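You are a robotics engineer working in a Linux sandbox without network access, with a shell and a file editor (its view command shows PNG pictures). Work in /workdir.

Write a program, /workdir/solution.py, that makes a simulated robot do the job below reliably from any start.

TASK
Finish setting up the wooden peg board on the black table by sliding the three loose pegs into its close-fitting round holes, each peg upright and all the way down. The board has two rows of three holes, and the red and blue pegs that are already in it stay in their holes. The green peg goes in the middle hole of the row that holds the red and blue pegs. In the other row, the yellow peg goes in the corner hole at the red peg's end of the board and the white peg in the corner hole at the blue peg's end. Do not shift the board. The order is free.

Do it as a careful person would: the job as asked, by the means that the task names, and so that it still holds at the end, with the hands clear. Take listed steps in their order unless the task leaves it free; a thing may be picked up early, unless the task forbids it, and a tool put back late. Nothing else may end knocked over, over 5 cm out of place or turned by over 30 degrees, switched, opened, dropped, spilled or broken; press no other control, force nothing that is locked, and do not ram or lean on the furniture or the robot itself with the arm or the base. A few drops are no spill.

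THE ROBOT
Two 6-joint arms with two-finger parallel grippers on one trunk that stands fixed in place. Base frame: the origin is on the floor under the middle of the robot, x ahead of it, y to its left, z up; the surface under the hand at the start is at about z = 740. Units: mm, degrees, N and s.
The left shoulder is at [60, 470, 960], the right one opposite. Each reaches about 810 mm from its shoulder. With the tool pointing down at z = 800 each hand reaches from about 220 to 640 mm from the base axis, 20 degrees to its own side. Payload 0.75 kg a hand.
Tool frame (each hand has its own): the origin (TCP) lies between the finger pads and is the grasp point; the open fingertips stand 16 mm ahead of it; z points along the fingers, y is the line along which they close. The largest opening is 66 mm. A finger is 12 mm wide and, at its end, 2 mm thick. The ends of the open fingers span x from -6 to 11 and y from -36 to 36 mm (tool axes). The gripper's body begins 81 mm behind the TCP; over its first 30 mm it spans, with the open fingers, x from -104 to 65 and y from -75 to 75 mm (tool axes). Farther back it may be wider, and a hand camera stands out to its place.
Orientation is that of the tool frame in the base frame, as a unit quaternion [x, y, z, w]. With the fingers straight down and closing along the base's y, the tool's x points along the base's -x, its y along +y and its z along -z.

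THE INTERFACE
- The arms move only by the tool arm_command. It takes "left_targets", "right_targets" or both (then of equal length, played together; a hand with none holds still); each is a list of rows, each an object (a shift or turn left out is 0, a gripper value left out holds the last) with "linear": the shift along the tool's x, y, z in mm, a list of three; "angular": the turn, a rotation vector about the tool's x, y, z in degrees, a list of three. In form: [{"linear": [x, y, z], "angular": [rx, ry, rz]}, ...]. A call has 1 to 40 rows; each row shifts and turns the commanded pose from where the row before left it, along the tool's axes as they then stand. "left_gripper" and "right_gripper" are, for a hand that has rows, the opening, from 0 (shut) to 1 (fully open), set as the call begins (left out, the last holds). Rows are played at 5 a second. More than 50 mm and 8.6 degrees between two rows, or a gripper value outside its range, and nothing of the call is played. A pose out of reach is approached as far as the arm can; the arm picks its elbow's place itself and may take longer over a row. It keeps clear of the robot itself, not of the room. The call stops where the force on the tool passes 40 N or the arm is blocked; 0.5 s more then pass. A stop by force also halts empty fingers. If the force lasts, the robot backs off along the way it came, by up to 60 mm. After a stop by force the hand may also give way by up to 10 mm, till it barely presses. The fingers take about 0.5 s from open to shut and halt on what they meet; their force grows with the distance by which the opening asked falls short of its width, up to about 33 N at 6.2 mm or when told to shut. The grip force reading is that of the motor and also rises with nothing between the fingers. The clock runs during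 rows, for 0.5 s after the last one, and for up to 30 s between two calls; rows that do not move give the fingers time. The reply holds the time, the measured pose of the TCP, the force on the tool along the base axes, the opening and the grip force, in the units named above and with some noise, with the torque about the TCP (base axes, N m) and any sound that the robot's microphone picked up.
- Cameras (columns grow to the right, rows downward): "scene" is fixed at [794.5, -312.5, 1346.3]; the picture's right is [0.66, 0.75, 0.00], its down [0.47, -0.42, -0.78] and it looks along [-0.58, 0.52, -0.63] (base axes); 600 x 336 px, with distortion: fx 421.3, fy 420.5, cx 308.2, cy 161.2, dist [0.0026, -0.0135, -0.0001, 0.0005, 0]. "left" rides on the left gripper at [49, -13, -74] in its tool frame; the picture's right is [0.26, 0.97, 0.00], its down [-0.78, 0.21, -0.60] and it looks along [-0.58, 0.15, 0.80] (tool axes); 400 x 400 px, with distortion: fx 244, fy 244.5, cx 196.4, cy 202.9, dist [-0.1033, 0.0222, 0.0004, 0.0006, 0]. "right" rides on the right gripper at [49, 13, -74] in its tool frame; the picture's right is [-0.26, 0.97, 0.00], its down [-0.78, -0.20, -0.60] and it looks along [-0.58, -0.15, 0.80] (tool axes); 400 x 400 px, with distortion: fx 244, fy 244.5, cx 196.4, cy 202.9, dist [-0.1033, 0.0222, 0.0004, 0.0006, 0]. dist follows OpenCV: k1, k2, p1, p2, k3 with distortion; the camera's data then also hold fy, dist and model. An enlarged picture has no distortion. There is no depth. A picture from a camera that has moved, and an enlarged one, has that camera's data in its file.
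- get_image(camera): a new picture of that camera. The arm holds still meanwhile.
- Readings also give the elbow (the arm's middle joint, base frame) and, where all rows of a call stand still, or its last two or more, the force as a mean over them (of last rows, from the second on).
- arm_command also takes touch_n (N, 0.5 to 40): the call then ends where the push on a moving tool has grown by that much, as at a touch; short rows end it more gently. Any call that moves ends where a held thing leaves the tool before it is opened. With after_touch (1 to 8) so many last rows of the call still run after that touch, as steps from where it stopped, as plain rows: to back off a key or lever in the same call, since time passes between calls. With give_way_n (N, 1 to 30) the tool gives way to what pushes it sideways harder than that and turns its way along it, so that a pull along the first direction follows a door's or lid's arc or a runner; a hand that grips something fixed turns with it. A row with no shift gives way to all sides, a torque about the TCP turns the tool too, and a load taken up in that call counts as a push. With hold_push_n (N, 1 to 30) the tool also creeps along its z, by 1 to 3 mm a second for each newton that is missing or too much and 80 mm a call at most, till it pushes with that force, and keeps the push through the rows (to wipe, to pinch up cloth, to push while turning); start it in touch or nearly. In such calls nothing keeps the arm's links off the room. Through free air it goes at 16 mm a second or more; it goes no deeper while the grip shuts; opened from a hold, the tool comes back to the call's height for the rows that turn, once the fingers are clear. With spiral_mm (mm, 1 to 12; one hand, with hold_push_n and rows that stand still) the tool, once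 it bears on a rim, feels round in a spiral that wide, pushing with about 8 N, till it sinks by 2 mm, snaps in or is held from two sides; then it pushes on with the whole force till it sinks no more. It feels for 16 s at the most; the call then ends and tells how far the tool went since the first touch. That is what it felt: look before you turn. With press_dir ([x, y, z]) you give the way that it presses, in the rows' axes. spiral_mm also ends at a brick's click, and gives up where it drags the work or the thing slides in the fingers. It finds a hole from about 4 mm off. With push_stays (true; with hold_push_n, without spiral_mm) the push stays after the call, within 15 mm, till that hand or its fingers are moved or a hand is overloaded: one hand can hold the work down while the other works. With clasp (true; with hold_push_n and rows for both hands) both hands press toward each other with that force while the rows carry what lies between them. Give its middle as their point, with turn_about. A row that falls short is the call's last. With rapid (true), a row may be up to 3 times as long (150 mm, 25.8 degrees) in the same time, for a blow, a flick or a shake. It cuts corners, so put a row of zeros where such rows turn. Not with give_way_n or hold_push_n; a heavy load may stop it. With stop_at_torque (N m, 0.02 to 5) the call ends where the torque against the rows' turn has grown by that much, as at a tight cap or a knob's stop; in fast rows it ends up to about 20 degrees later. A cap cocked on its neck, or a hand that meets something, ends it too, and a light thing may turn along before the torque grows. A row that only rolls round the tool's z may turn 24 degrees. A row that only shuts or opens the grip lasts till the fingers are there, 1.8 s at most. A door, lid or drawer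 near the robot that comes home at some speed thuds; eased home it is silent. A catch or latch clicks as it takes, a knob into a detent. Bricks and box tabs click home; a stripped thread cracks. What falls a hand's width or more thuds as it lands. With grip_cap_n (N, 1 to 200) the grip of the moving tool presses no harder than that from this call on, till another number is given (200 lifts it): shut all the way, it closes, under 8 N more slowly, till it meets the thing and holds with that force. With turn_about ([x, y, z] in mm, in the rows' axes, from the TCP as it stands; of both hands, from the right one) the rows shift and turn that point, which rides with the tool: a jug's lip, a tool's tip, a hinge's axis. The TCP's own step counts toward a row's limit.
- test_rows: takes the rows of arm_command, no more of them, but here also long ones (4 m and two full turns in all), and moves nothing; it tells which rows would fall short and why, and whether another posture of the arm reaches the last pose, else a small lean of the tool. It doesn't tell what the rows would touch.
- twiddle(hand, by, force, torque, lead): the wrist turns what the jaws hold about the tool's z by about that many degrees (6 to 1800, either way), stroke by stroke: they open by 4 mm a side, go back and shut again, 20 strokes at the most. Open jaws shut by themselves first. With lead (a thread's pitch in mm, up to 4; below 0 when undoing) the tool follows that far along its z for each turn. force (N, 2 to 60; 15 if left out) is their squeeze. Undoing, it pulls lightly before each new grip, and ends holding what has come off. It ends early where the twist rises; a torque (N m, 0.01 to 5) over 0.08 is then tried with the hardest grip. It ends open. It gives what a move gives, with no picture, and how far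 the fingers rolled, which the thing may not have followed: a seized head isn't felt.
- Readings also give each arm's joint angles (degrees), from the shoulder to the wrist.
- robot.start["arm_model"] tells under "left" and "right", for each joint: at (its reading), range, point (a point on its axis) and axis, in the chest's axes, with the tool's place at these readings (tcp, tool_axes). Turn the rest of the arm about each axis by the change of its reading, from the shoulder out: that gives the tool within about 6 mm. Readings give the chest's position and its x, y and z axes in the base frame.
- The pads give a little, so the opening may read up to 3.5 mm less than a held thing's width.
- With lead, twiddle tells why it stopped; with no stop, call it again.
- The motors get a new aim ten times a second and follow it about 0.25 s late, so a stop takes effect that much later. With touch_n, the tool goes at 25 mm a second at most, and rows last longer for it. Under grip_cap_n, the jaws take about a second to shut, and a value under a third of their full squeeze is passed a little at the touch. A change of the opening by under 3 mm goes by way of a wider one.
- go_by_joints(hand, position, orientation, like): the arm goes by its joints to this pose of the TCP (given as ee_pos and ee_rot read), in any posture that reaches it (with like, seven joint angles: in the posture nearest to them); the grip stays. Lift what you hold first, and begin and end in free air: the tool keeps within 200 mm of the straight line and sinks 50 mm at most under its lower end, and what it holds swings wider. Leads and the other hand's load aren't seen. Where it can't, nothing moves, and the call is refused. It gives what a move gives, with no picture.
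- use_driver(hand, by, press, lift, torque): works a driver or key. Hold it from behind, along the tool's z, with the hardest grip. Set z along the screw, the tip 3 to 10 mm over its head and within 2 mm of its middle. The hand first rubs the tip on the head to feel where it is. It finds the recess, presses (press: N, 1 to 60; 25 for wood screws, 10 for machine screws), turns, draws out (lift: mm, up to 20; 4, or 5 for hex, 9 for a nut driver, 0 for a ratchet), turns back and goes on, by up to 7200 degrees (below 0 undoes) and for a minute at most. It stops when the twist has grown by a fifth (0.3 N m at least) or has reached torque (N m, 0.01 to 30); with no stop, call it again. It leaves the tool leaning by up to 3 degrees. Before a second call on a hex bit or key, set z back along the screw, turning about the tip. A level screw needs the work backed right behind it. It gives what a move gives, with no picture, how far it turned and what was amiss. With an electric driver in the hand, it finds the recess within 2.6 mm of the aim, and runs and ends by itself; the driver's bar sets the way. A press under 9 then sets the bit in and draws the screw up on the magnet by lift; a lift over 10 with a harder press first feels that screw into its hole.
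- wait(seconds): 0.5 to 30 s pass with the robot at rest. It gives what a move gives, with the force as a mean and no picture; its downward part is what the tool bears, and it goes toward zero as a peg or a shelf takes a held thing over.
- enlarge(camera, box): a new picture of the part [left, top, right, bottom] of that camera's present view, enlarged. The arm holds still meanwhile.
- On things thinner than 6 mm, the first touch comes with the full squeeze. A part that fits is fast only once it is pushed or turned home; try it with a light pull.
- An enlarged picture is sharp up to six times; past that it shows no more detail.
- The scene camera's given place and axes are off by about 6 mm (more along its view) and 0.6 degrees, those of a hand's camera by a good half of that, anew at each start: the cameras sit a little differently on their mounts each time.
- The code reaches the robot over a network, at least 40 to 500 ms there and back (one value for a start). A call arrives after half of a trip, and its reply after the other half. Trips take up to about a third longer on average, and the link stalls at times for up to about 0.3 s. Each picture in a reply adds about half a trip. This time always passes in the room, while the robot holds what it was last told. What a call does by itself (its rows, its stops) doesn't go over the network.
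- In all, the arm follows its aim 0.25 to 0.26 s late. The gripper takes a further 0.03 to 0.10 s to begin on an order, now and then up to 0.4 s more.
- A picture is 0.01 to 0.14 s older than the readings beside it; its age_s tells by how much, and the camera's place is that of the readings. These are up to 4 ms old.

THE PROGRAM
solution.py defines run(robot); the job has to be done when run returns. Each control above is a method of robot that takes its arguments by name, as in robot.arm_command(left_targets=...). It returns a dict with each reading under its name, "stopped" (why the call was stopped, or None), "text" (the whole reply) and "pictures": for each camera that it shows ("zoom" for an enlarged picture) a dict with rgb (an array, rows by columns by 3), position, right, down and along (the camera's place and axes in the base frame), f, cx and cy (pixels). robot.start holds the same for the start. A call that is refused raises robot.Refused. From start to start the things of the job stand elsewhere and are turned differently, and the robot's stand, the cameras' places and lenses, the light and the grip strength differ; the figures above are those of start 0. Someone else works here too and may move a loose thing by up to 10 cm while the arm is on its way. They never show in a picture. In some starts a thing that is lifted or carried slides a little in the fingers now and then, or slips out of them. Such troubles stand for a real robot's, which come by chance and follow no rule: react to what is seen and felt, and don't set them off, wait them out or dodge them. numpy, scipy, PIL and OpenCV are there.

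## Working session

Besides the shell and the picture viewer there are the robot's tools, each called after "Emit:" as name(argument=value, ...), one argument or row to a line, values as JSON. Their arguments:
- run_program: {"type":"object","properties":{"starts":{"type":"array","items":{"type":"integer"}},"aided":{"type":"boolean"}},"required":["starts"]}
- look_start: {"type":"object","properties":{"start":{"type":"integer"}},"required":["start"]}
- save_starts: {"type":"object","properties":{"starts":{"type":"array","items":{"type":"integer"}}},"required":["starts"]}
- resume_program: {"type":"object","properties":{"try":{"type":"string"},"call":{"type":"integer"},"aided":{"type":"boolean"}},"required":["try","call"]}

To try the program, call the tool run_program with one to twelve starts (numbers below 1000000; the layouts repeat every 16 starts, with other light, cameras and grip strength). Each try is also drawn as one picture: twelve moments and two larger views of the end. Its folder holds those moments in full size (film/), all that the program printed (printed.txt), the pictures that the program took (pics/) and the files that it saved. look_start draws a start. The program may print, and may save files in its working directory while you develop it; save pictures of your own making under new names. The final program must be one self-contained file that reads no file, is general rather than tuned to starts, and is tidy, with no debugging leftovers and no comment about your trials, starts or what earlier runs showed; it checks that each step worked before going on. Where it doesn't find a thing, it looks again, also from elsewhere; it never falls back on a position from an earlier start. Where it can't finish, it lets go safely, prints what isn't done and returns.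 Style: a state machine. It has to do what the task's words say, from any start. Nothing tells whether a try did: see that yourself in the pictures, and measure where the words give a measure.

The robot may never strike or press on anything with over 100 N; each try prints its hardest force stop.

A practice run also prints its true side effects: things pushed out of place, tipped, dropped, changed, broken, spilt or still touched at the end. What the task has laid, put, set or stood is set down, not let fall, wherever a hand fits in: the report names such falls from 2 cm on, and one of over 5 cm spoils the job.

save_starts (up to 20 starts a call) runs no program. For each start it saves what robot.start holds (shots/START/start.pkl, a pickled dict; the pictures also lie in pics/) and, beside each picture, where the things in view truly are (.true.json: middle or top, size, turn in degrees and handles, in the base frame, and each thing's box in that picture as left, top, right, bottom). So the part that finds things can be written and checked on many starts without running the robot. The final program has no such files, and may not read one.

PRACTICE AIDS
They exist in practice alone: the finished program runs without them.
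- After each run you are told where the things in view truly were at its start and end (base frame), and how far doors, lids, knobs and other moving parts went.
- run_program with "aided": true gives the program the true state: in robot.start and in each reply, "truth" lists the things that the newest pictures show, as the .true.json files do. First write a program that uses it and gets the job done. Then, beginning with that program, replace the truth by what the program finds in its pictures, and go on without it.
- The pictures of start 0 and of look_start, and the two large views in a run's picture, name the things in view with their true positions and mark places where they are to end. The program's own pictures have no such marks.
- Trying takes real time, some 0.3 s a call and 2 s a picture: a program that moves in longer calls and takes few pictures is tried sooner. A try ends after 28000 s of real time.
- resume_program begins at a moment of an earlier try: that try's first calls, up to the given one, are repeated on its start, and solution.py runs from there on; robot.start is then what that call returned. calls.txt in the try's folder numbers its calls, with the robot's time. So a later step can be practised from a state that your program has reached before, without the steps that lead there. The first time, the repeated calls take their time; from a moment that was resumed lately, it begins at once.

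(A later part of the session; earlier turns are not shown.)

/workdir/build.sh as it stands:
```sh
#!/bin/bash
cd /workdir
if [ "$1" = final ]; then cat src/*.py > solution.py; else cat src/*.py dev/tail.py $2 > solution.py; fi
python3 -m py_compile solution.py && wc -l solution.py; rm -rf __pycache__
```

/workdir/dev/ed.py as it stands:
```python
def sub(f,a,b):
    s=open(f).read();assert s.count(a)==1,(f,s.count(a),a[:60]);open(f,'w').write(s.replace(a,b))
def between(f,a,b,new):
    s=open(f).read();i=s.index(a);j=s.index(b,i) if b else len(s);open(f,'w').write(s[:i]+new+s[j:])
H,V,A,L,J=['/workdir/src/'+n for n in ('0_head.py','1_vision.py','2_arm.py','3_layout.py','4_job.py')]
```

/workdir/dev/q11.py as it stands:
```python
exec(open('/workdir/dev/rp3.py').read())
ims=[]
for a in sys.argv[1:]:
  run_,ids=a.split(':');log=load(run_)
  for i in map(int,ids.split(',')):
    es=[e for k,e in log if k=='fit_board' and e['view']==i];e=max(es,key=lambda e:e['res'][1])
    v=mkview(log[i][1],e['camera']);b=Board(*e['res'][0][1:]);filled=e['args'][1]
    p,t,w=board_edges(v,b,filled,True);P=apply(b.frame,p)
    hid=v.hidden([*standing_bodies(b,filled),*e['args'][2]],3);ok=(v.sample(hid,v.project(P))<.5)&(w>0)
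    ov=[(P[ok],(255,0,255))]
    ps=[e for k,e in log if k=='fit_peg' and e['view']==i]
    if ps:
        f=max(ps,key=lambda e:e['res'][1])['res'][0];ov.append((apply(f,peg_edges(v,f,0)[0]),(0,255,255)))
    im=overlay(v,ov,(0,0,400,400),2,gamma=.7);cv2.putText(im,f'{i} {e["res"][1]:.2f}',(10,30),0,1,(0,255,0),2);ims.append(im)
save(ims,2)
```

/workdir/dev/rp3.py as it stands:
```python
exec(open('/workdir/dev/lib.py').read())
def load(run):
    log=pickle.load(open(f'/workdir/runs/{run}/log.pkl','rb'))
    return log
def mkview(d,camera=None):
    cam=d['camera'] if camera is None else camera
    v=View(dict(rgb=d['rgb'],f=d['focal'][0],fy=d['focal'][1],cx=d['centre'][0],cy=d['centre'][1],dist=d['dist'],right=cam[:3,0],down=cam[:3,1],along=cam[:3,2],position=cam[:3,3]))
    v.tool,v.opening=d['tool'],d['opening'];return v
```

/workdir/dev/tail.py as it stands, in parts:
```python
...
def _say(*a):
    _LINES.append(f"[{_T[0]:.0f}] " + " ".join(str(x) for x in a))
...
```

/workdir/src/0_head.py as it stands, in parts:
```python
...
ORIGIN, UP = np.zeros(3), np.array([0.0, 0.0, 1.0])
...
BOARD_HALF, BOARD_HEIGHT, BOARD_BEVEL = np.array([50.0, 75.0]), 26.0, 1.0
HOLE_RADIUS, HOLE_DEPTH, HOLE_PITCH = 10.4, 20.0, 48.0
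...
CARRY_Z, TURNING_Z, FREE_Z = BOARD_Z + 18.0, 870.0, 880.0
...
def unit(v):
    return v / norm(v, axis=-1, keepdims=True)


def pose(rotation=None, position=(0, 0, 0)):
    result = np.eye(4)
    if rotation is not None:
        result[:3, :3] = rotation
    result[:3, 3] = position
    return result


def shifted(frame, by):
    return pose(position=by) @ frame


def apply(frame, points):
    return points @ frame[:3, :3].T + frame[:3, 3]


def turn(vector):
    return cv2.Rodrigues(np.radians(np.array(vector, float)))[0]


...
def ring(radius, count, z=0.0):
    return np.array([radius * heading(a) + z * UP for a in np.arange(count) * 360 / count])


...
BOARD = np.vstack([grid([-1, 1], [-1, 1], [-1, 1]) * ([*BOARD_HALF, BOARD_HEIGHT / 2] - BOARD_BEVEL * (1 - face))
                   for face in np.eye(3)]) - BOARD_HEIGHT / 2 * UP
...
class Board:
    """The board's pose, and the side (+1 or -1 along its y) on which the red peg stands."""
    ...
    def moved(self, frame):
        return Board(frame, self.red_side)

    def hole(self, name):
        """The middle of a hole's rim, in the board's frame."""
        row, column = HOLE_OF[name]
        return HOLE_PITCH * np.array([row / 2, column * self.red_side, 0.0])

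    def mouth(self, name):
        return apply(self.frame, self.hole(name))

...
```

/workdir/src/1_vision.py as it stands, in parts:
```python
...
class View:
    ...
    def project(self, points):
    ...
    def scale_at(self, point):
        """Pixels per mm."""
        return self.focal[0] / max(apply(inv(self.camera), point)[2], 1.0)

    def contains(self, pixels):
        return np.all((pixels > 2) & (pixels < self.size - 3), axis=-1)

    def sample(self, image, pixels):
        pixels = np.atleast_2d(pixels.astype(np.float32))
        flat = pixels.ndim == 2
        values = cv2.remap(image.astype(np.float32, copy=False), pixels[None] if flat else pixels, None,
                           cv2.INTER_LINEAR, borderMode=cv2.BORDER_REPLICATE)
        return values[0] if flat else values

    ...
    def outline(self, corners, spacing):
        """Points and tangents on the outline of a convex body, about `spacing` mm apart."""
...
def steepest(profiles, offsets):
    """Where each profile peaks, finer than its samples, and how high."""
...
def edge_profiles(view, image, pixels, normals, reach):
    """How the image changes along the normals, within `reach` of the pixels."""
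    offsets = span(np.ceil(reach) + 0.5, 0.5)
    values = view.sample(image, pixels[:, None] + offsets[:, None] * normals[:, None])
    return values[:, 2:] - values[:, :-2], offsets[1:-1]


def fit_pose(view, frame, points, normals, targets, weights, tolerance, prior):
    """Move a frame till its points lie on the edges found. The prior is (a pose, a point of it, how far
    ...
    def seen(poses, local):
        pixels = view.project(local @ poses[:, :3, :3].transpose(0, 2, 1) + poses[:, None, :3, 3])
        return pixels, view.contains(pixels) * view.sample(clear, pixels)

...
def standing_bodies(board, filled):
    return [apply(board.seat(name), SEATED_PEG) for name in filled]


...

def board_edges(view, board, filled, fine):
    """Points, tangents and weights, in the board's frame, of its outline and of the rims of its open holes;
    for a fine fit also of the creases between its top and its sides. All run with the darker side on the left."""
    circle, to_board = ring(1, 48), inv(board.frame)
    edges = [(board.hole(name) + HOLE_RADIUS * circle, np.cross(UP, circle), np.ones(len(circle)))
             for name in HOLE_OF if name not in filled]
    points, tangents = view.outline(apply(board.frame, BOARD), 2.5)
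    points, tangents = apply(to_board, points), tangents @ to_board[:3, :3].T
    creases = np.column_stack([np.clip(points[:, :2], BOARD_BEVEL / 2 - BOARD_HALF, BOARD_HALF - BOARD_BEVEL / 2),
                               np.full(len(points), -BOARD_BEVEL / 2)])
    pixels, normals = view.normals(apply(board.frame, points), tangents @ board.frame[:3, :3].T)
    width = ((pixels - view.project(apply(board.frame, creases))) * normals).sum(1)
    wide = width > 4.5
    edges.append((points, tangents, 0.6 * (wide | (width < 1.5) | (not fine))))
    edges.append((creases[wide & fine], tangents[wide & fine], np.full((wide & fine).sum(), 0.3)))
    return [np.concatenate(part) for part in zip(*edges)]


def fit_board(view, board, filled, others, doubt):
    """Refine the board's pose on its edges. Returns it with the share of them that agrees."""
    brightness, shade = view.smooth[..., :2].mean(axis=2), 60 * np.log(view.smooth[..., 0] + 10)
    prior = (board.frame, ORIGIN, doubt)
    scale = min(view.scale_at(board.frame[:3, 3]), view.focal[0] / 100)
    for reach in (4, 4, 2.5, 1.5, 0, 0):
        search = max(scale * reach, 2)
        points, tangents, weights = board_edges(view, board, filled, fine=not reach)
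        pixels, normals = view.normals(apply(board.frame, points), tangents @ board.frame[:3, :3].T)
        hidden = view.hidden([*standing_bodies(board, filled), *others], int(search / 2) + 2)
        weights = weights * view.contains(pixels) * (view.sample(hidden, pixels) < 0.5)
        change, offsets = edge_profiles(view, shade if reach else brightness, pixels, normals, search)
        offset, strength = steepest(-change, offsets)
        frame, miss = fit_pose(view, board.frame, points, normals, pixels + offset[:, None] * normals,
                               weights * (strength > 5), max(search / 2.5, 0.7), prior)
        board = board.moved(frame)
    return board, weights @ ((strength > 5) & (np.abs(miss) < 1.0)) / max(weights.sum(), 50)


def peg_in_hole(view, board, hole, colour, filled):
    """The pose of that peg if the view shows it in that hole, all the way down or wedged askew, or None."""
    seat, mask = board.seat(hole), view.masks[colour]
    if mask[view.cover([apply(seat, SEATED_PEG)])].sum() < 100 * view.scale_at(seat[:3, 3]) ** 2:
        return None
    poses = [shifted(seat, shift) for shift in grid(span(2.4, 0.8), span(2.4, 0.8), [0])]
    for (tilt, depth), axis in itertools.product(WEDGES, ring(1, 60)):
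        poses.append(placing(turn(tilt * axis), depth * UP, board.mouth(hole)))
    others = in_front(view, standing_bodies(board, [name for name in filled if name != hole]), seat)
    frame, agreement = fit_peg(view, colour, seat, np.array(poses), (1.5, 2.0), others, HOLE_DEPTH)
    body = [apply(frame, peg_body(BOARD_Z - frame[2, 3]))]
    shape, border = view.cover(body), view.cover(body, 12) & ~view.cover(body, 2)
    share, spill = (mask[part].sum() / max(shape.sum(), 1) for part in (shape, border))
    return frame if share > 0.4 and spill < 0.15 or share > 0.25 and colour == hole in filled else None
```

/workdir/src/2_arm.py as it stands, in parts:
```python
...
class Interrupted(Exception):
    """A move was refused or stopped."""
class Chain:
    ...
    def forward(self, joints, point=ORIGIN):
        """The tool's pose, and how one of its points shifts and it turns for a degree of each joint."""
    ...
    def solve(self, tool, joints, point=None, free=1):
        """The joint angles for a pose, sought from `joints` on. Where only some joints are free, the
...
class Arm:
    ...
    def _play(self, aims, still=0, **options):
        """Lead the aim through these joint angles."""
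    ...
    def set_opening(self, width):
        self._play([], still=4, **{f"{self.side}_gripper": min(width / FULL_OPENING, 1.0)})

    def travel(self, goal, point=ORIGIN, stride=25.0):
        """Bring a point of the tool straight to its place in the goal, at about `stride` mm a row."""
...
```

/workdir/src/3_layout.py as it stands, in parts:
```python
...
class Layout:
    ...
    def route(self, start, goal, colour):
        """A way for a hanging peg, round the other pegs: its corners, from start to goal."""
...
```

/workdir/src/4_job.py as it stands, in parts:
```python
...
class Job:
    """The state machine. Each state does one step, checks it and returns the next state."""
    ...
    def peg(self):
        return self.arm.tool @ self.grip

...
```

View /workdir/dev/b.png

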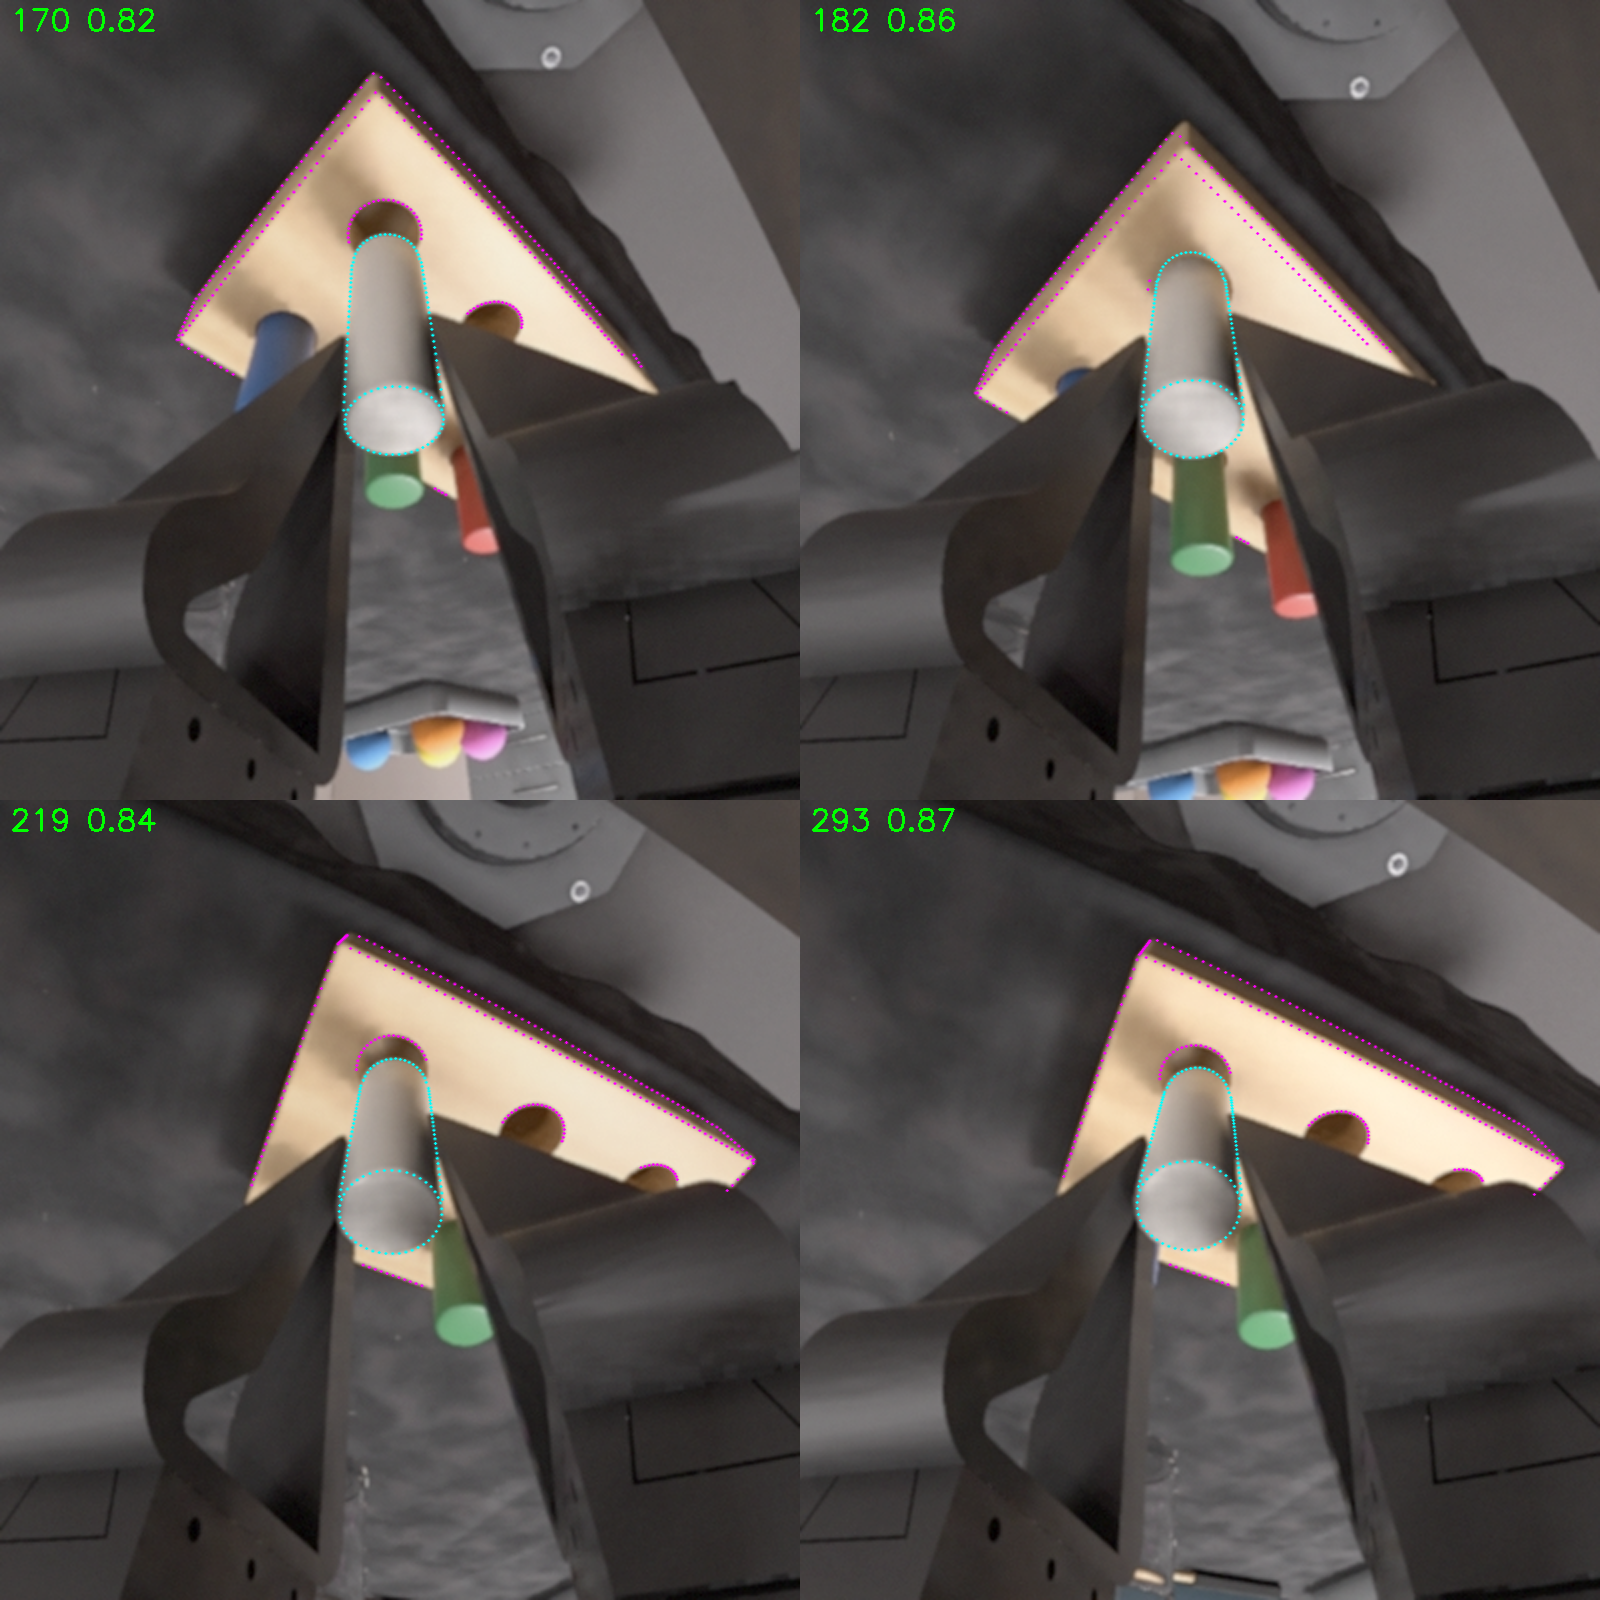

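```bash
cd /workdir && cp -r src dev/src_015 && python3 - <<'E'
exec(open('dev/ed.py').read())
between(V,"def board_edges(","def peg_in_hole(",'''def board_edges(view, board, filled, fine):
    """Points, tangents and weights, in the board's frame, of its outline and of the rims of its open holes, and
    how many pixels farther in the top face begins. A fine fit takes those creases as edges of their own.
    All edges run with the darker side on the left."""
    circle, to_board = ring(1, 48), inv(board.frame)
    edges = [(board.hole(name) + HOLE_RADIUS * circle, np.cross(UP, circle), np.ones(48), np.zeros(48))
             for name in HOLE_OF if name not in filled]
    points, tangents = view.outline(apply(board.frame, BOARD), 2.5)
    points, tangents = apply(to_board, points), tangents @ to_board[:3, :3].T
    creases = np.column_stack([np.clip(points[:, :2], BOARD_BEVEL / 2 - BOARD_HALF, BOARD_HALF - BOARD_BEVEL / 2),
                               np.full(len(points), -BOARD_BEVEL / 2)])
    pixels, normals = view.normals(apply(board.frame, points), tangents @ board.frame[:3, :3].T)
    width = ((pixels - view.project(apply(board.frame, creases))) * normals).sum(1)
    if fine:
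        edges.append((points, tangents, 0.6 * ((width > 4.5) | (width < 1.5)), 0 * width))
        edges.append((creases, tangents, 0.3 * (width > 4.5), 0 * width))
    else:
        edges.append((points, tangents, np.full(len(points), 0.6), width))
    return [np.concatenate(part) for part in zip(*edges)]


def fit_board(view, board, filled, others, doubt):
    """Refine the board's pose on its edges. Returns it with the share of them that agrees."""
    brightness, shade = view.smooth[..., :2].mean(axis=2), 60 * np.log(view.smooth[..., 0] + 10)
    prior = (board.frame, ORIGIN, doubt)
    scale = min(view.scale_at(board.frame[:3, 3]), view.focal[0] / 100)
    for reach in (4, 4, 2.5, 1.5, 0, 0):
        search, image = max(scale * reach, 2), shade if reach else brightness
        points, tangents, weights, width = board_edges(view, board, filled, fine=not reach)
        pixels, normals = view.normals(apply(board.frame, points), tangents @ board.frame[:3, :3].T)
        hidden = view.hidden([*standing_bodies(board, filled), *others], int(search / 2) + 2)
        weights = weights * view.contains(pixels) * (view.sample(hidden, pixels) < 0.5)
        outer, offsets = edge_profiles(view, image, pixels, normals, search)
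        inner = edge_profiles(view, image, pixels - width[:, None] * normals, normals, search)[0]
        offset, strength = steepest(-(outer + inner) / 2, offsets)
        frame, miss = fit_pose(view, board.frame, points, normals, pixels + offset[:, None] * normals,
                               weights * (strength > 5), max(search / 2.5, 0.7), prior)
        board = board.moved(frame)
    return board, weights @ ((strength > 5) & (np.abs(miss) < 1.0)) / max(weights.sum(), 50)


''')
E
sed -i 's/p,t,w=board_edges/p,t,w,_=board_edges/' dev/q11.py
cat > dev/q12.py <<'E'
exec(open('/workdir/dev/rp3.py').read())
# replay first fit_board of each view
R=[]
for run_ in sys.argv[1:]:
  log=load(run_);seen={}
  for k,e in log:
    if k=='fit_board': seen.setdefault(e['view'],[]).append(e)
  for i,es in seen.items():
    e=es[0];v=mkview(log[i][1],e['camera']);a=e['args']
    b,ag=fit_board(v,Board(*a[0][1:]),a[1],a[2],a[3])
    old=e['res'];best=max(es,key=lambda e:e['res'][1])['res']
    R.append((old[1],best[1],ag))
    if ag<.75 or abs(ag-old[1])>.08: print(run_,i,e['state'],'old %.2f best %.2f new %.2f'%(old[1],best[1],ag),(b.frame-a[0][1])[:3,3].round(1),np.degrees(b.frame[:2,2]).round(1),'vs best',(b.frame-best[0][1])[:3,3].round(1))
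R=np.array(R);print(len(R),R.mean(0),(R<.65).sum(0),(R<.82).sum(0))
E
python3 dev/q12.py 015_start15 015_start14 015_start13 014_start10 014_start11
```

```text
015_start15 145 carry old 0.61 best 0.72 new 0.92 [ 0.7 -2.6  0.6] [0.3 0.5] vs best [-5.5 -1.4  9.2]
015_start15 154 carry old 0.75 best 0.90 new 0.84 [-4.3 -1.3  5.9] [0.6 0.1] vs best [ 0.1  0.2 -1.3]
015_start15 182 enter old 0.75 best 0.86 new 0.97 [-0.  -0.6 -0.4] [-0.3 -0.2] vs best [-4.6 -1.1  6. ]
015_start15 198 carry old 0.58 best 0.82 new 0.82 [ 2.  -1.6  6.6] [-0.2 -0.1] vs best [ 0.1  0.2 -1.1]
015_start15 226 enter old 0.61 best 0.68 new 0.94 [-0.3 -0.7 -0.2] [-0.6 -0. ] vs best [-5.   0.3  4.7]
015_start15 235 lift old 0.65 best 0.65 new 0.85 [-4.6  0.4  4.8] [0.1 0.3] vs best [-4.5  0.3  5.1]
015_start15 259 align old 0.56 best 0.79 new 0.60 [-0.  -0.1  0.3] [0.  0.1] vs best [-0.9  0.3  1.1]
015_start15 284 align old 0.49 best 0.77 new 0.64 [-0.4  0.1 -0.1] [1.1 0.4] vs best [-1.7  0.2 -0.8]
015_start15 293 align old 0.49 best 0.87 new 0.70 [-0.6  0.9  0.3] [-0.1  0.5] vs best [0.4 0.2 3.6]
015_start15 310 align old 0.64 best 0.87 new 0.63 [-0.1 -0.4 -0. ] [ 0.2 -0.1] vs best [ 0.  -0.1 -2.6]
015_start15 320 align old 0.55 best 0.55 new 0.49 [-1.2  0.3  0.8] [0.5 0.2] vs best [-4.2 -0.   1.1]
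015_start15 341 align old 0.53 best 0.53 new 0.54 [2.  0.4 0.4] [ 0.1 -0. ] vs best [-0.1  0.   0.1]
015_start15 350 lift old 0.70 best 0.85 new 0.69 [ 0.9  0.4 -0.4] [-0.1  0. ] vs best [-0.2 -0.2 -1.9]
015_start15 360 align old 0.32 best 0.51 new 0.42 [3.1 0.5 0.5] [ 0.1 -0.1] vs best [-1.8 -0.3  3.8]
015_start15 369 lift old 0.68 best 0.87 new 0.69 [ 0.9  0.9 -0.7] [-0.1 -0. ] vs best [-0.3 -0.1  1.7]
015_start15 377 carry old 0.71 best 0.71 new 0.72 [-0.4  0.2  1.5] [ 0.2 -0.1] vs best [-0.  0.  0.]
015_start15 386 carry old 0.40 best 0.87 new 0.41 [-5.4 -0.  -0.9] [0.1 0. ] vs best [-0.5  1.9 -9.5]
015_start15 538 lift old 0.34 best 0.96 new 0.36 [-4.3  2.5 -2.7] [0.1 0.2] vs best [ 3.3 -0.9 -0.7]
015_start15 546 carry old 0.14 best 0.96 new 0.13 [ 1.   0.3 -0.4] [-0.  0.] vs best [-5.   6.5 -3.1]
015_start14 45 carry old 0.63 best 1.00 new 0.62 [-9.7 -2.1  2.6] [-0.1  0. ] vs best [-0.2  2.4 -0.6]
015_start14 164 lift old 0.04 best 0.52 new 0.01 [0.2 0.1 0.3] [-0.  0.] vs best [18.9 -4.8  0.1]
015_start14 173 carry old 0.47 best 0.96 new 0.90 [-4.8  1.9  2. ] [-0.4 -0.1] vs best [ 0.1 -0.3 -0.1]
015_start14 229 inspect old 0.84 best 0.84 new 0.98 [-1.8  0.7 -3.2] [0.7 1.5] vs best [-0.1 -0.2 -1. ]
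015_start14 300 align old 0.72 best 0.84 new 0.96 [ 0.3 -0.1 -0.3] [-0.1 -0.1] vs best [-0.  0. -0.]
015_start13 49 carry old 0.60 best 0.62 new 0.60 [-0.3  0.4  0.1] [ 0.1 -0. ] vs best [-0.  -0.   0.4]
014_start10 131 lift old 0.11 best 0.11 new 0.01 [-0.  -0.2 -0.2] [ 0. -0.] vs best [-2.9 -0.  -3.3]
014_start10 148 carry old 0.71 best 0.90 new 0.97 [-1.1  0.2  0.4] [0.3 0.3] vs best [-0.  0. -0.]
014_start10 156 align old 0.76 best 0.82 new 0.94 [-0.2  0.  -0. ] [ 0.  -0.1] vs best [-1.1 -0.6  3.2]
014_start10 166 align old 0.68 best 0.80 new 0.88 [-0.9 -0.5  1.7] [ 0.4 -0.2] vs best [-1.3 -0.4  2.4]
014_start10 175 align old 0.61 best 0.95 new 0.80 [-1.5 -0.2  2. ] [ 0.5 -0.3] vs best [-1.  -0.1  0.9]
014_start10 185 enter old 0.67 best 0.81 new 0.83 [-0.6 -0.7  2.3] [ 0.1 -0.1] vs best [ 0.   0.4 -0.2]
014_start10 194 lift old 0.68 best 0.83 new 0.98 [-0.   0.1  0.3] [0.5 0.4] vs best [-0.1 -0.   0.2]
014_start10 202 carry old 0.55 best 0.90 new 0.90 [-0.3 -0.9  0.5] [-0.4  0.2] vs best [ 0.1 -0.1 -3.7]
014_start10 212 align old 0.55 best 0.93 new 0.52 [1.2 0.2 0.5] [0.1 0. ] vs best [0.3 0.  2.8]
014_start10 222 align old 0.57 best 0.57 new 0.90 [-0.3 -0.1 -0.1] [ 0.4 -0. ] vs best [-3.2  0.1 -0.4]
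014_start10 231 lift old 0.54 best 0.86 new 0.94 [-0.5  0.  -0.2] [0.5 0. ] vs best [-0.4 -0.  -2. ]
014_start10 239 carry old 0.65 best 0.90 new 0.65 [0.4 0.9 0.3] [ 0.1 -0.2] vs best [ 0.3 -0.   3.3]
014_start10 296 enter old 0.69 best 0.69 new 0.99 [-0.1 -1.3 -0.7] [-0.8  0.1] vs best [-4.3  0.7  3.2]
014_start10 305 insert old 0.69 best 0.96 new 0.96 [-3.7  0.6  3. ] [-0.9  0.1] vs best [0.1 0.1 0.1]
014_start11 108 inspect old 0.22 best 0.22 new 0.22 [ -1.8   3.7 -10. ] [ 2.4 -0.2] vs best [-0.8 -0.1  0.5]
014_start11 296 inspect old 0.88 best 0.88 new 0.98 [-0.4  0.9  6.8] [ 0.8 -0.5] vs best [-0.6  1.   2.7]
157 [0.85 0.91 0.89] [26  9 15] [45 19 27]
```

```bash
cd /workdir && ./build.sh dev
```

```text
1455 solution.py
```

Emit:
run_program(
  starts=[16,17,18,19,20,21,22,23,26,31],
)

```text
start 16: the program ran to its end; ended at 206 s after 96 calls; force stops 0; side effects: none; picture: runs/016_start16/film.png
truly, at the start (base frame, mm): wooden peg middle [518.0, -67.0, 770.0], turned -159.0 degrees; back middle hole top [448.0, 50.0, 746.0], turned -90.0 degrees; wooden peg middle [444.0, 180.0, 770.0], turned -90.0 degrees; front left hole top [400.0, 98.0, 746.0], turned -90.0 degrees; wooden peg middle [416.0, -88.0, 770.0], turned 5.0 degrees; front right hole top [400.0, 2.0, 746.0], turned -90.0 degrees; wooden peg middle [448.0, 98.0, 776.0], turned -90.0 degrees; wooden peg middle [448.0, 2.0, 776.0], turned -90.0 degrees; peg board middle [424.0, 50.0, 753.0], turned -90.0 degrees; tumbler middle [595.0, 130.0, 786.0], turned -90.0 degrees; lid middle [730.0, 130.0, 900.0], turned -60.0 degrees; travel mug middle [730.0, 130.0, 816.0], turned -60.0 degrees
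truly, at the end (base frame, mm): wooden peg middle [447.0, 50.0, 776.0], turned -125.0 degrees; back middle hole top [448.0, 50.0, 746.0], turned -90.0 degrees; wooden peg middle [400.0, 98.0, 776.0], turned -97.0 degrees; front left hole top [400.0, 98.0, 746.0], turned -90.0 degrees; wooden peg middle [399.0, 2.0, 776.0], turned 15.0 degrees; front right hole top [399.0, 2.0, 746.0], turned -90.0 degrees; foam ball middle [626.0, -401.0, 772.0], turned -87.0 degrees; foam ball middle [658.0, -592.0, 773.0], turned -75.0 degrees; spare ball middle [690.0, 493.0, 775.0], turned -90.0 degrees; wooden peg middle [448.0, 98.0, 776.0], turned -90.0 degrees; second target rod middle [702.0, -396.0, 774.0], turned to 0.0 degrees (shut 0.0, open 8.0)
truly, parts that move: second target rod turns from 0 (shut) to 8 (open) degrees: 0 at the start, 0 to 0 on the way, 0 at the end; first target rod turns from 0 (shut) to 8 (open) degrees: -0 at the start, -0 to -0 on the way, -0 at the end
SiAGLcaeIR iAGLcaeIR iiAGLcaeIR iF | calls 96 pics 36 t 206 real 232

start 17: the program ran to its end; ended at 255 s after 120 calls; force stops 0; side effects: none; picture: runs/016_start17/film.png
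truly, at the start (base frame, mm): wooden peg middle [419.0, 27.0, 770.0], turned -164.0 degrees; back middle hole top [354.0, 114.0, 746.0], turned -90.0 degrees; wooden peg middle [350.0, 244.0, 770.0], turned -90.0 degrees; front left hole top [306.0, 162.0, 746.0], turned -90.0 degrees; wooden peg middle [288.0, -39.0, 770.0], turned -47.0 degrees; front right hole top [306.0, 66.0, 746.0], turned -90.0 degrees; wooden peg middle [354.0, 66.0, 776.0], turned -90.0 degrees; peg board middle [330.0, 114.0, 753.0], turned -90.0 degrees; wooden peg middle [354.0, 162.0, 776.0], turned -90.0 degrees; tumbler middle [595.0, 80.0, 786.0], turned -90.0 degrees
truly, at the end (base frame, mm): wooden peg middle [354.0, 114.0, 776.0], turned -166.0 degrees; back middle hole top [354.0, 114.0, 746.0], turned -90.0 degrees; wooden peg middle [306.0, 162.0, 776.0], turned -94.0 degrees; front left hole top [306.0, 162.0, 746.0], turned -90.0 degrees; wooden peg middle [306.0, 66.0, 776.0], turned -29.0 degrees; front right hole top [306.0, 66.0, 746.0], turned -90.0 degrees; wooden peg middle [354.0, 162.0, 776.0], turned -90.0 degrees; foam ball middle [626.0, -451.0, 772.0], turned -87.0 degrees; peg board middle [330.0, 114.0, 753.0], turned -90.0 degrees; second target rod middle [702.0, -446.0, 774.0], turned to 0.0 degrees (shut 0.0, open 8.0); foam ball middle [658.0, -642.0, 773.0], turned -75.0 degrees; wooden peg middle [354.0, 66.0, 776.0], turned -90.0 degrees
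truly, parts that move: second target rod turns from 0 (shut) to 8 (open) degrees: 0 at the start, 0 to 0 on the way, 0 at the end
SiAGLcaeIR iAGLcaeIR iAGLcaeLcaeIR iF | calls 120 pics 38 t 255 real 268

start 18: the program ran to its end; ended at 178 s after 93 calls; force stops 0; side effects: none; picture: runs/016_start18/film.png
truly, at the start (base frame, mm): wooden peg middle [467.0, -34.0, 770.0], turned -145.0 degrees; back middle hole top [354.0, 95.0, 746.0], turned -90.0 degrees; wooden peg middle [350.0, 225.0, 770.0], turned -90.0 degrees; front left hole top [306.0, 143.0, 746.0], turned -90.0 degrees; wooden peg middle [294.0, -59.0, 770.0], turned -25.0 degrees; front right hole top [306.0, 47.0, 746.0], turned -90.0 degrees; wooden peg middle [354.0, 47.0, 776.0], turned -90.0 degrees; wooden peg middle [354.0, 143.0, 776.0], turned -90.0 degrees; peg board middle [330.0, 95.0, 753.0], turned -90.0 degrees; tumbler middle [595.0, 80.0, 786.0], turned -90.0 degrees; spare ball middle [690.0, 443.0, 775.0], turned -90.0 degrees; lid middle [730.0, 80.0, 900.0], turned -60.0 degrees; spare ball middle [684.0, 516.0, 775.0], turned -90.0 degrees
truly, at the end (base frame, mm): wooden peg middle [355.0, 94.0, 776.0], turned -167.0 degrees; back middle hole top [355.0, 94.0, 746.0], turned -90.0 degrees; wooden peg middle [307.0, 142.0, 776.0], turned -100.0 degrees; front left hole top [307.0, 142.0, 746.0], turned -90.0 degrees; wooden peg middle [307.0, 46.0, 776.0], turned -16.0 degrees; front right hole top [307.0, 46.0, 746.0], turned -90.0 degrees; foam ball middle [626.0, -451.0, 772.0], turned -87.0 degrees; wooden peg middle [355.0, 142.0, 776.0], turned -90.0 degrees; spare ball middle [690.0, 443.0, 775.0], turned -90.0 degrees;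 spare ball middle [684.0, 516.0, 775.0], turned -90.0 degrees; peg board middle [331.0, 94.0, 753.0], turned -90.0 degrees; second target rod middle [702.0, -446.0, 774.0], turned to 0.0 degrees (shut 0.0, open 8.0); foam ball middle [658.0, -642.0, 773.0], turned -75.0 degrees
truly, parts that move: second target rod turns from 0 (shut) to 8 (open) degrees: 0 at the start, 0 to 0 on the way, 0 at the end
SiAGLcaeIR iAGLcaeIR iAGLcaeIR iF | calls 93 pics 34 t 178 real 203

start 19: the program ran to its end; ended at 274 s after 108 calls; force stops 0; side effects: none; picture: runs/016_start19/film.png
truly, at the start (base frame, mm): wooden peg middle [433.0, -97.0, 770.0], turned -120.0 degrees; back middle hole top [304.0, 70.0, 746.0], turned -90.0 degrees; wooden peg middle [300.0, 200.0, 770.0], turned -90.0 degrees; front left hole top [256.0, 118.0, 746.0], turned -90.0 degrees; wooden peg middle [282.0, -147.0, 770.0], turned 36.0 degrees; front right hole top [256.0, 22.0, 746.0], turned -90.0 degrees; wooden peg middle [304.0, 118.0, 776.0], turned -90.0 degrees; wooden peg middle [304.0, 22.0, 776.0], turned -90.0 degrees; peg board middle [280.0, 70.0, 753.0], turned -90.0 degrees; tumbler middle [545.0, 30.0, 786.0], turned -90.0 degrees; lid middle [680.0, 30.0, 900.0], turned -60.0 degrees
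truly, at the end (base frame, mm): wooden peg middle [304.0, 70.0, 776.0], turned -103.0 degrees; back middle hole top [304.0, 70.0, 746.0], turned -90.0 degrees; wooden peg middle [256.0, 118.0, 776.0], turned -96.0 degrees; front left hole top [256.0, 118.0, 746.0], turned -90.0 degrees; wooden peg middle [256.0, 22.0, 776.0], turned 61.0 degrees; front right hole top [256.0, 22.0, 746.0], turned -90.0 degrees; foam ball middle [576.0, -501.0, 772.0], turned -87.0 degrees; spare ball middle [634.0, 466.0, 775.0], turned -90.0 degrees; spare ball middle [640.0, 393.0, 775.0], turned -90.0 degrees; second target rod middle [652.0, -496.0, 774.0], turned to 0.0 degrees (shut 0.0, open 8.0); wooden peg middle [304.0, 118.0, 776.0], turned -90.0 degrees; foam ball middle [608.0, -692.0, 773.0], turned -75.0 degrees; ball tray middle [700.0, 430.0, 757.0], turned -88.0 degrees
truly, parts that move: second target rod turns from 0 (shut) to 8 (open) degrees: 0 at the start, 0 to 0 on the way, 0 at the end
SiAGLcaeIR iAGLcaeIR iiAGLcaeIR iF | calls 108 pics 37 t 274 real 262

start 20: the program ran to its end; ended at 244 s after 117 calls; force stops 0; side effects: none; picture: runs/016_start20/film.png
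truly, at the start (base frame, mm): wooden peg middle [490.0, -180.0, 770.0], turned -149.0 degrees; back middle hole top [404.0, -84.0, 746.0], turned -90.0 degrees; wooden peg middle [400.0, 46.0, 770.0], turned -90.0 degrees; front left hole top [356.0, -36.0, 746.0], turned -90.0 degrees; wooden peg middle [378.0, -347.0, 770.0], turned -169.0 degrees; front right hole top [356.0, -132.0, 746.0], turned -90.0 degrees; wooden peg middle [404.0, -36.0, 776.0], turned -90.0 degrees; peg board middle [380.0, -84.0, 753.0], turned -90.0 degrees; wooden peg middle [404.0, -132.0, 776.0], turned -90.0 degrees; tumbler middle [645.0, 30.0, 786.0], turned -90.0 degrees; lid middle [780.0, 30.0, 900.0], turned -60.0 degrees
truly, at the end (base frame, mm): wooden peg middle [403.0, -84.0, 776.0], turned -137.0 degrees; back middle hole top [404.0, -84.0, 746.0], turned -90.0 degrees; wooden peg middle [355.0, -36.0, 776.0], turned -93.0 degrees; front left hole top [356.0, -36.0, 746.0], turned -90.0 degrees; wooden peg middle [356.0, -132.0, 776.0], turned -148.0 degrees; front right hole top [356.0, -132.0, 746.0], turned -90.0 degrees; wooden peg middle [404.0, -132.0, 776.0], turned -90.0 degrees; foam ball middle [676.0, -501.0, 772.0], turned -87.0 degrees; peg board middle [380.0, -84.0, 753.0], turned -90.0 degrees
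truly, parts that move: second target rod turns from 0 (shut) to 8 (open) degrees: 0 at the start, 0 to 0 on the way, 0 at the end
SiAGLcaeIR iAGLcaeLcaeLcaeIR iAGLcaeIR iF | calls 117 pics 43 t 244 real 266

start 21: the program ran to its end; ended at 233 s after 104 calls; force stops 0; side effects: none; picture: runs/016_start21/film.png
truly, at the start (base frame, mm): wooden peg middle [461.0, -72.0, 770.0], turned -151.0 degrees; back middle hole top [354.0, 71.0, 746.0], turned -90.0 degrees; wooden peg middle [350.0, 201.0, 770.0], turned -90.0 degrees; front left hole top [306.0, 119.0, 746.0], turned -90.0 degrees; wooden peg middle [332.0, -37.0, 770.0], turned -43.0 degrees; front right hole top [306.0, 23.0, 746.0], turned -90.0 degrees; wooden peg middle [354.0, 119.0, 776.0], turned -90.0 degrees; wooden peg middle [354.0, 23.0, 776.0], turned -90.0 degrees; peg board middle [330.0, 71.0, 753.0], turned -90.0 degrees; tumbler middle [595.0, 80.0, 786.0], turned -90.0 degrees; lid middle [730.0, 80.0, 900.0], turned -60.0 degrees
truly, at the end (base frame, mm): wooden peg middle [354.0, 72.0, 776.0], turned -130.0 degrees; back middle hole top [353.0, 71.0, 746.0], turned -90.0 degrees; wooden peg middle [306.0, 119.0, 776.0], turned -102.0 degrees; front left hole top [306.0, 120.0, 746.0], turned -90.0 degrees; wooden peg middle [306.0, 24.0, 776.0], turned -40.0 degrees; front right hole top [305.0, 24.0, 746.0], turned -90.0 degrees; foam ball middle [626.0, -451.0, 772.0], turned -87.0 degrees; wooden peg middle [354.0, 119.0, 776.0], turned -90.0 degrees; spare ball middle [690.0, 443.0, 775.0], turned -90.0 degrees; spare ball middle [684.0, 516.0, 775.0], turned -90.0 degrees; second target rod middle [702.0, -446.0, 774.0], turned to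 0.0 degrees (shut 0.0, open 8.0); foam ball middle [658.0, -642.0, 773.0], turned -75.0 degrees
truly, parts that move: second target rod turns from 0 (shut) to 8 (open) degrees: 0 at the start, 0 to 0 on the way, 0 at the end
SiAGLcaeIR iAGLcaeIR iiAGLcaeIR iF | calls 104 pics 37 t 233 real 252

start 22: the program ran to its end; ended at 239 s after 109 calls; force stops 0; side effects: none; picture: runs/016_start22/film.png
truly, at the start (base frame, mm): wooden peg middle [338.0, -146.0, 770.0], turned -150.0 degrees; back middle hole top [304.0, 45.0, 746.0], turned -90.0 degrees; wooden peg middle [300.0, 175.0, 770.0], turned -90.0 degrees; front left hole top [256.0, 93.0, 746.0], turned -90.0 degrees; wooden peg middle [257.0, -199.0, 770.0], turned 9.0 degrees; front right hole top [256.0, -3.0, 746.0], turned -90.0 degrees; wooden peg middle [304.0, 93.0, 776.0], turned -90.0 degrees; wooden peg middle [304.0, -3.0, 776.0], turned -90.0 degrees; peg board middle [280.0, 45.0, 753.0], turned -90.0 degrees; tumbler middle [545.0, 80.0, 786.0], turned -90.0 degrees; lid middle [680.0, 80.0, 900.0], turned -60.0 degrees; travel mug middle [680.0, 80.0, 816.0], turned -60.0 degrees
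truly, at the end (base frame, mm): wooden peg middle [304.0, 45.0, 776.0], turned -141.0 degrees; back middle hole top [304.0, 45.0, 746.0], turned -90.0 degrees; wooden peg middle [256.0, 93.0, 776.0], turned -65.0 degrees; front left hole top [256.0, 93.0, 746.0], turned -90.0 degrees; wooden peg middle [256.0, -3.0, 776.0], turned 10.0 degrees; front right hole top [256.0, -3.0, 746.0], turned -90.0 degrees; foam ball middle [576.0, -451.0, 772.0], turned -87.0 degrees; second target rod middle [652.0, -446.0, 774.0], turned to 0.0 degrees (shut 0.0, open 8.0); foam ball middle [608.0, -642.0, 773.0], turned -75.0 degrees; wooden peg middle [304.0, 93.0, 776.0], turned -90.0 degrees; fifth target rod middle [667.0, -627.0, 774.0], turned to 0.0 degrees (shut 0.0, open 8.0)
truly, parts that move: second target rod turns from 0 (shut) to 8 (open) degrees: 0 at the start, 0 to 0 on the way, 0 at the end; fifth target rod turns from 0 (shut) to 8 (open) degrees: 0 at the start, 0 to 0 on the way, 0 at the end
SiAGLcaeIR iAGLcaeIR iiAGLcaeIR iF | calls 109 pics 40 t 238 real 254

start 23: the program ran to its end; ended at 239 s after 120 calls; force stops 0; side effects: none; picture: runs/016_start23/film.png
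truly, at the start (base frame, mm): wooden peg middle [408.0, -194.0, 770.0], turned -33.0 degrees; back middle hole top [354.0, 40.0, 746.0], turned -90.0 degrees; wooden peg middle [350.0, 170.0, 770.0], turned -90.0 degrees; front left hole top [306.0, 88.0, 746.0], turned -90.0 degrees; wooden peg middle [289.0, -81.0, 770.0], turned 70.0 degrees; front right hole top [306.0, -8.0, 746.0], turned -90.0 degrees; wooden peg middle [354.0, 88.0, 776.0], turned -90.0 degrees; wooden peg middle [354.0, -8.0, 776.0], turned -90.0 degrees; peg board middle [330.0, 40.0, 753.0], turned -90.0 degrees; tumbler middle [595.0, 30.0, 786.0], turned -90.0 degrees; lid middle [730.0, 30.0, 900.0], turned -60.0 degrees; travel mug middle [730.0, 30.0, 816.0], turned -60.0 degrees; spare ball middle [690.0, 393.0, 775.0], turned -90.0 degrees
truly, at the end (base frame, mm): wooden peg middle [354.0, 40.0, 776.0], turned 6.0 degrees; back middle hole top [353.0, 40.0, 746.0], turned -90.0 degrees; wooden peg middle [306.0, 87.0, 776.0], turned -94.0 degrees; front left hole top [306.0, 88.0, 746.0], turned -90.0 degrees; wooden peg middle [305.0, -8.0, 776.0], turned 69.0 degrees; front right hole top [305.0, -8.0, 746.0], turned -90.0 degrees; foam ball middle [626.0, -501.0, 772.0], turned -87.0 degrees; wooden peg middle [354.0, 88.0, 776.0], turned -90.0 degrees; second target rod middle [702.0, -496.0, 774.0], turned to 0.0 degrees (shut 0.0, open 8.0)
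truly, parts that move: second target rod turns from 0 (shut) to 8 (open) degrees: 0 at the start, 0 to 0 on the way, 0 at the end
SiAGLcaeLcaeIR iAGLcaeIR iiAGLcaeIR iF | calls 120 pics 44 t 239 real 255

start 26: the program ran to its end; ended at 232 s after 110 calls; force stops 0; side effects: none; picture: runs/016_start26/film.png
truly, at the start (base frame, mm): wooden peg middle [429.0, -125.0, 770.0], turned 82.0 degrees; back middle hole top [363.0, 0.0, 746.0], turned -90.0 degrees; wooden peg middle [359.0, 130.0, 770.0], turned -90.0 degrees; front left hole top [315.0, 48.0, 746.0], turned -90.0 degrees; wooden peg middle [283.0, -153.0, 770.0], turned 180.0 degrees; front right hole top [315.0, -48.0, 746.0], turned -90.0 degrees; wooden peg middle [363.0, 48.0, 776.0], turned -90.0 degrees; wooden peg middle [363.0, -48.0, 776.0], turned -90.0 degrees; peg board middle [339.0, 0.0, 753.0], turned -90.0 degrees; tumbler middle [545.0, 80.0, 786.0], turned -90.0 degrees; lid middle [680.0, 80.0, 900.0], turned -60.0 degrees; foam ball middle [576.0, -451.0, 772.0], turned -87.0 degrees; travel mug middle [680.0, 80.0, 816.0], turned -60.0 degrees; second target rod middle [652.0, -446.0, 774.0], turned to 0.0 degrees (shut 0.0, open 8.0)
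truly, at the end (base frame, mm): wooden peg middle [364.0, 0.0, 776.0], turned 103.0 degrees; back middle hole top [363.0, 0.0, 746.0], turned -90.0 degrees; wooden peg middle [316.0, 48.0, 776.0], turned -96.0 degrees; front left hole top [316.0, 48.0, 746.0], turned -90.0 degrees; wooden peg middle [315.0, -48.0, 776.0], turned 178.0 degrees; front right hole top [315.0, -48.0, 746.0], turned -90.0 degrees; foam ball middle [576.0, -451.0, 772.0], turned -87.0 degrees; second target rod middle [652.0, -446.0, 774.0], turned to 0.0 degrees (shut 0.0, open 8.0); foam ball middle [608.0, -642.0, 773.0], turned -75.0 degrees; fifth target rod middle [667.0, -627.0, 774.0], turned to 0.0 degrees (shut 0.0, open 8.0)
truly, parts that move: second target rod turns from 0 (shut) to 8 (open) degrees: 0 at the start, 0 to 0 on the way, 0 at the end; fifth target rod turns from 0 (shut) to 8 (open) degrees: 0 at the start, 0 to 0 on the way, 0 at the end
SiAGLcaeIR iAGLcaeIR iiAGLcaeLcaeIR iF | calls 110 pics 41 t 232 real 248

start 31: the program ran to its end; ended at 186 s after 93 calls; force stops 0; side effects: none; picture: runs/016_start31/film.png
truly, at the start (base frame, mm): wooden peg middle [394.0, -145.0, 770.0], turned 55.0 degrees; back middle hole top [304.0, 5.0, 746.0], turned -90.0 degrees; wooden peg middle [300.0, 135.0, 770.0], turned -90.0 degrees; front left hole top [256.0, 53.0, 746.0], turned -90.0 degrees; wooden peg middle [245.0, -136.0, 770.0], turned 62.0 degrees; front right hole top [256.0, -43.0, 746.0], turned -90.0 degrees; wooden peg middle [304.0, 53.0, 776.0], turned -90.0 degrees; wooden peg middle [304.0, -43.0, 776.0], turned -90.0 degrees; peg board middle [280.0, 5.0, 753.0], turned -90.0 degrees; tumbler middle [545.0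, 30.0, 786.0], turned -90.0 degrees; lid middle [680.0, 30.0, 900.0], turned -60.0 degrees; travel mug middle [680.0, 30.0, 816.0], turned -60.0 degrees; foam ball middle [576.0, -501.0, 772.0], turned -87.0 degrees
truly, at the end (base frame, mm): wooden peg middle [304.0, 5.0, 776.0], turned 78.0 degrees; back middle hole top [304.0, 5.0, 746.0], turned -90.0 degrees; wooden peg middle [256.0, 53.0, 776.0], turned -58.0 degrees; front left hole top [256.0, 53.0, 746.0], turned -90.0 degrees; wooden peg middle [256.0, -43.0, 776.0], turned 104.0 degrees; front right hole top [256.0, -43.0, 746.0], turned -90.0 degrees; foam ball middle [576.0, -501.0, 772.0], turned -87.0 degrees; spare ball middle [634.0, 466.0, 775.0], turned -90.0 degrees; spare ball middle [640.0, 393.0, 775.0], turned -90.0 degrees; second target rod middle [652.0, -496.0, 774.0], turned to 0.0 degrees (shut 0.0, open 8.0); spare ball middle [703.0, 463.0, 775.0], turned -90.0 degrees; foam ball middle [608.0, -692.0, 773.0], turned -75.0 degrees; ball tray middle [700.0, 430.0, 757.0], turned -88.0 degrees
truly, parts that move: second target rod turns from 0 (shut) to 8 (open) degrees: 0 at the start, 0 to 0 on the way, 0 at the end
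SiAGLcaeIR iAGLcaeIR iiAGLcaeIR iF | calls 93 pics 36 t 186 real 208
```

```bash
cd /workdir && cp solution.py dev/solution_016.py && cat > dev/q13.py <<'E'
import re,glob,json,sys,numpy as np
for d in sorted(glob.glob('/workdir/runs/01[3-9]_*')):
    s=int(d.split('start')[1])
    try: th=json.load(open(f'/workdir/shots/{s}/pics/000_scene.true.json'))['things']
    except: continue
    P=np.array([t['centre'][:2] for t in th if t['name']=='wooden peg'])
    out=d[-12:];prev=None;state=None;mx=0
    for l in open(d+'/trace.txt'):
        m=re.match(r'\[\d+\] (\w+) (\w+) ',l)
        if m: state=m.group(1)
        if m and state=='grasp':
            p=np.array(re.search(r'tcp \[(.*?)\]',l).group(1).split(),float)
            out+=f' {m.group(2)[0]}{np.linalg.norm(P-p[:2],axis=1).min():.0f}'
        m=re.search(r'fit_peg.* d\[(.*?)\] .* ag (.*)',l)
        if m and state in('lift','carry') and float(m.group(2))>.7:
            dd=np.array(m.group(1).split(),float)
            if np.linalg.norm(dd)>3: out+=f' ({state}{dd})'
    print(out)
E
python3 dev/q13.py
```

```text
s/013_start6 g3 w9 y2
s/013_start7 g5 w7 y7
s/013_start8 g8 w7 y5
s/013_start9 g6 w7 y4
/014_start10 g2 w3 y12
/014_start11 g6 w5 y4
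/014_start12 g6 y6
s/014_start8 g8 w9 y4
/015_start12 g9 w7 y5
/015_start13 g2 w0 y2
/015_start14 g14 w9 y0
/015_start15 g8 w12 (lift[2.2 2.8 0.8]) w7 y3
/016_start16 g2 w2 y3
/016_start17 g6 w5 y7
/016_start18 g2 w3 y2
/016_start19 g6 w5 y5
/016_start20 g4 w2 y6
/016_start21 g3 w3 y5
/016_start22 g4 w12 y1
/016_start23 g9 w8 y3
/016_start26 g1 w3 y12
/016_start31 g5 w11 y4
```

```bash
cd /workdir && cat > dev/x_drop.py <<'E'

_dropped = set(); _carry = Job.carry
_rng = None
def _dropcarry(self):
    global _rng
    if _rng is None: _rng = np.random.default_rng(int(abs(self.robot.start["left_ee_pos"][0] * 10 + self.robot.start["pictures"]["scene"]["rgb"][100, 100, 0])))
    if self.colour in _DROP and self.colour not in _dropped:
        _dropped.add(self.colour); arm = self.arm
        way = self.layout.route(np.append(self.peg()[:2, 3], CARRY_Z), np.append(self.layout.board.mouth(self.colour)[:2], CARRY_Z), self.colour)
        step = (way[1] - way[0]) * _rng.uniform(0.2, 0.9)
        d = unit(step) * min(norm(step), 40)
        if norm(step - d) > 3: arm.travel(shifted(arm.tool, step - d), stride=12)
        here = arm.chain.forward(arm.aim)[0]
        aims = [arm.chain.solve(shifted(here, d * k), arm.aim) for k in (0.33, 0.66, 1)]
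        tilt = arm.chain.solve(here @ pose(turn([_rng.uniform(-12, 12), _rng.uniform(-12, 12), 0])), arm.aim)
        try:
            arm._play([tilt]); arm._play([a + tilt - arm.chain.solve(here, arm.aim) for a in aims], **{f"{arm.side}_gripper": 0.42})
        except Interrupted: pass
        arm.set_opening(0)
        _say("DROPPED at", self.peg()[:3, 3])
        raise Interrupted("test drop")
    return _carry(self)
Job.carry = _dropcarry
_DROP = ("green", "yellow")
E
./build.sh dev dev/x_drop.py
```

```text
1479 solution.py
```

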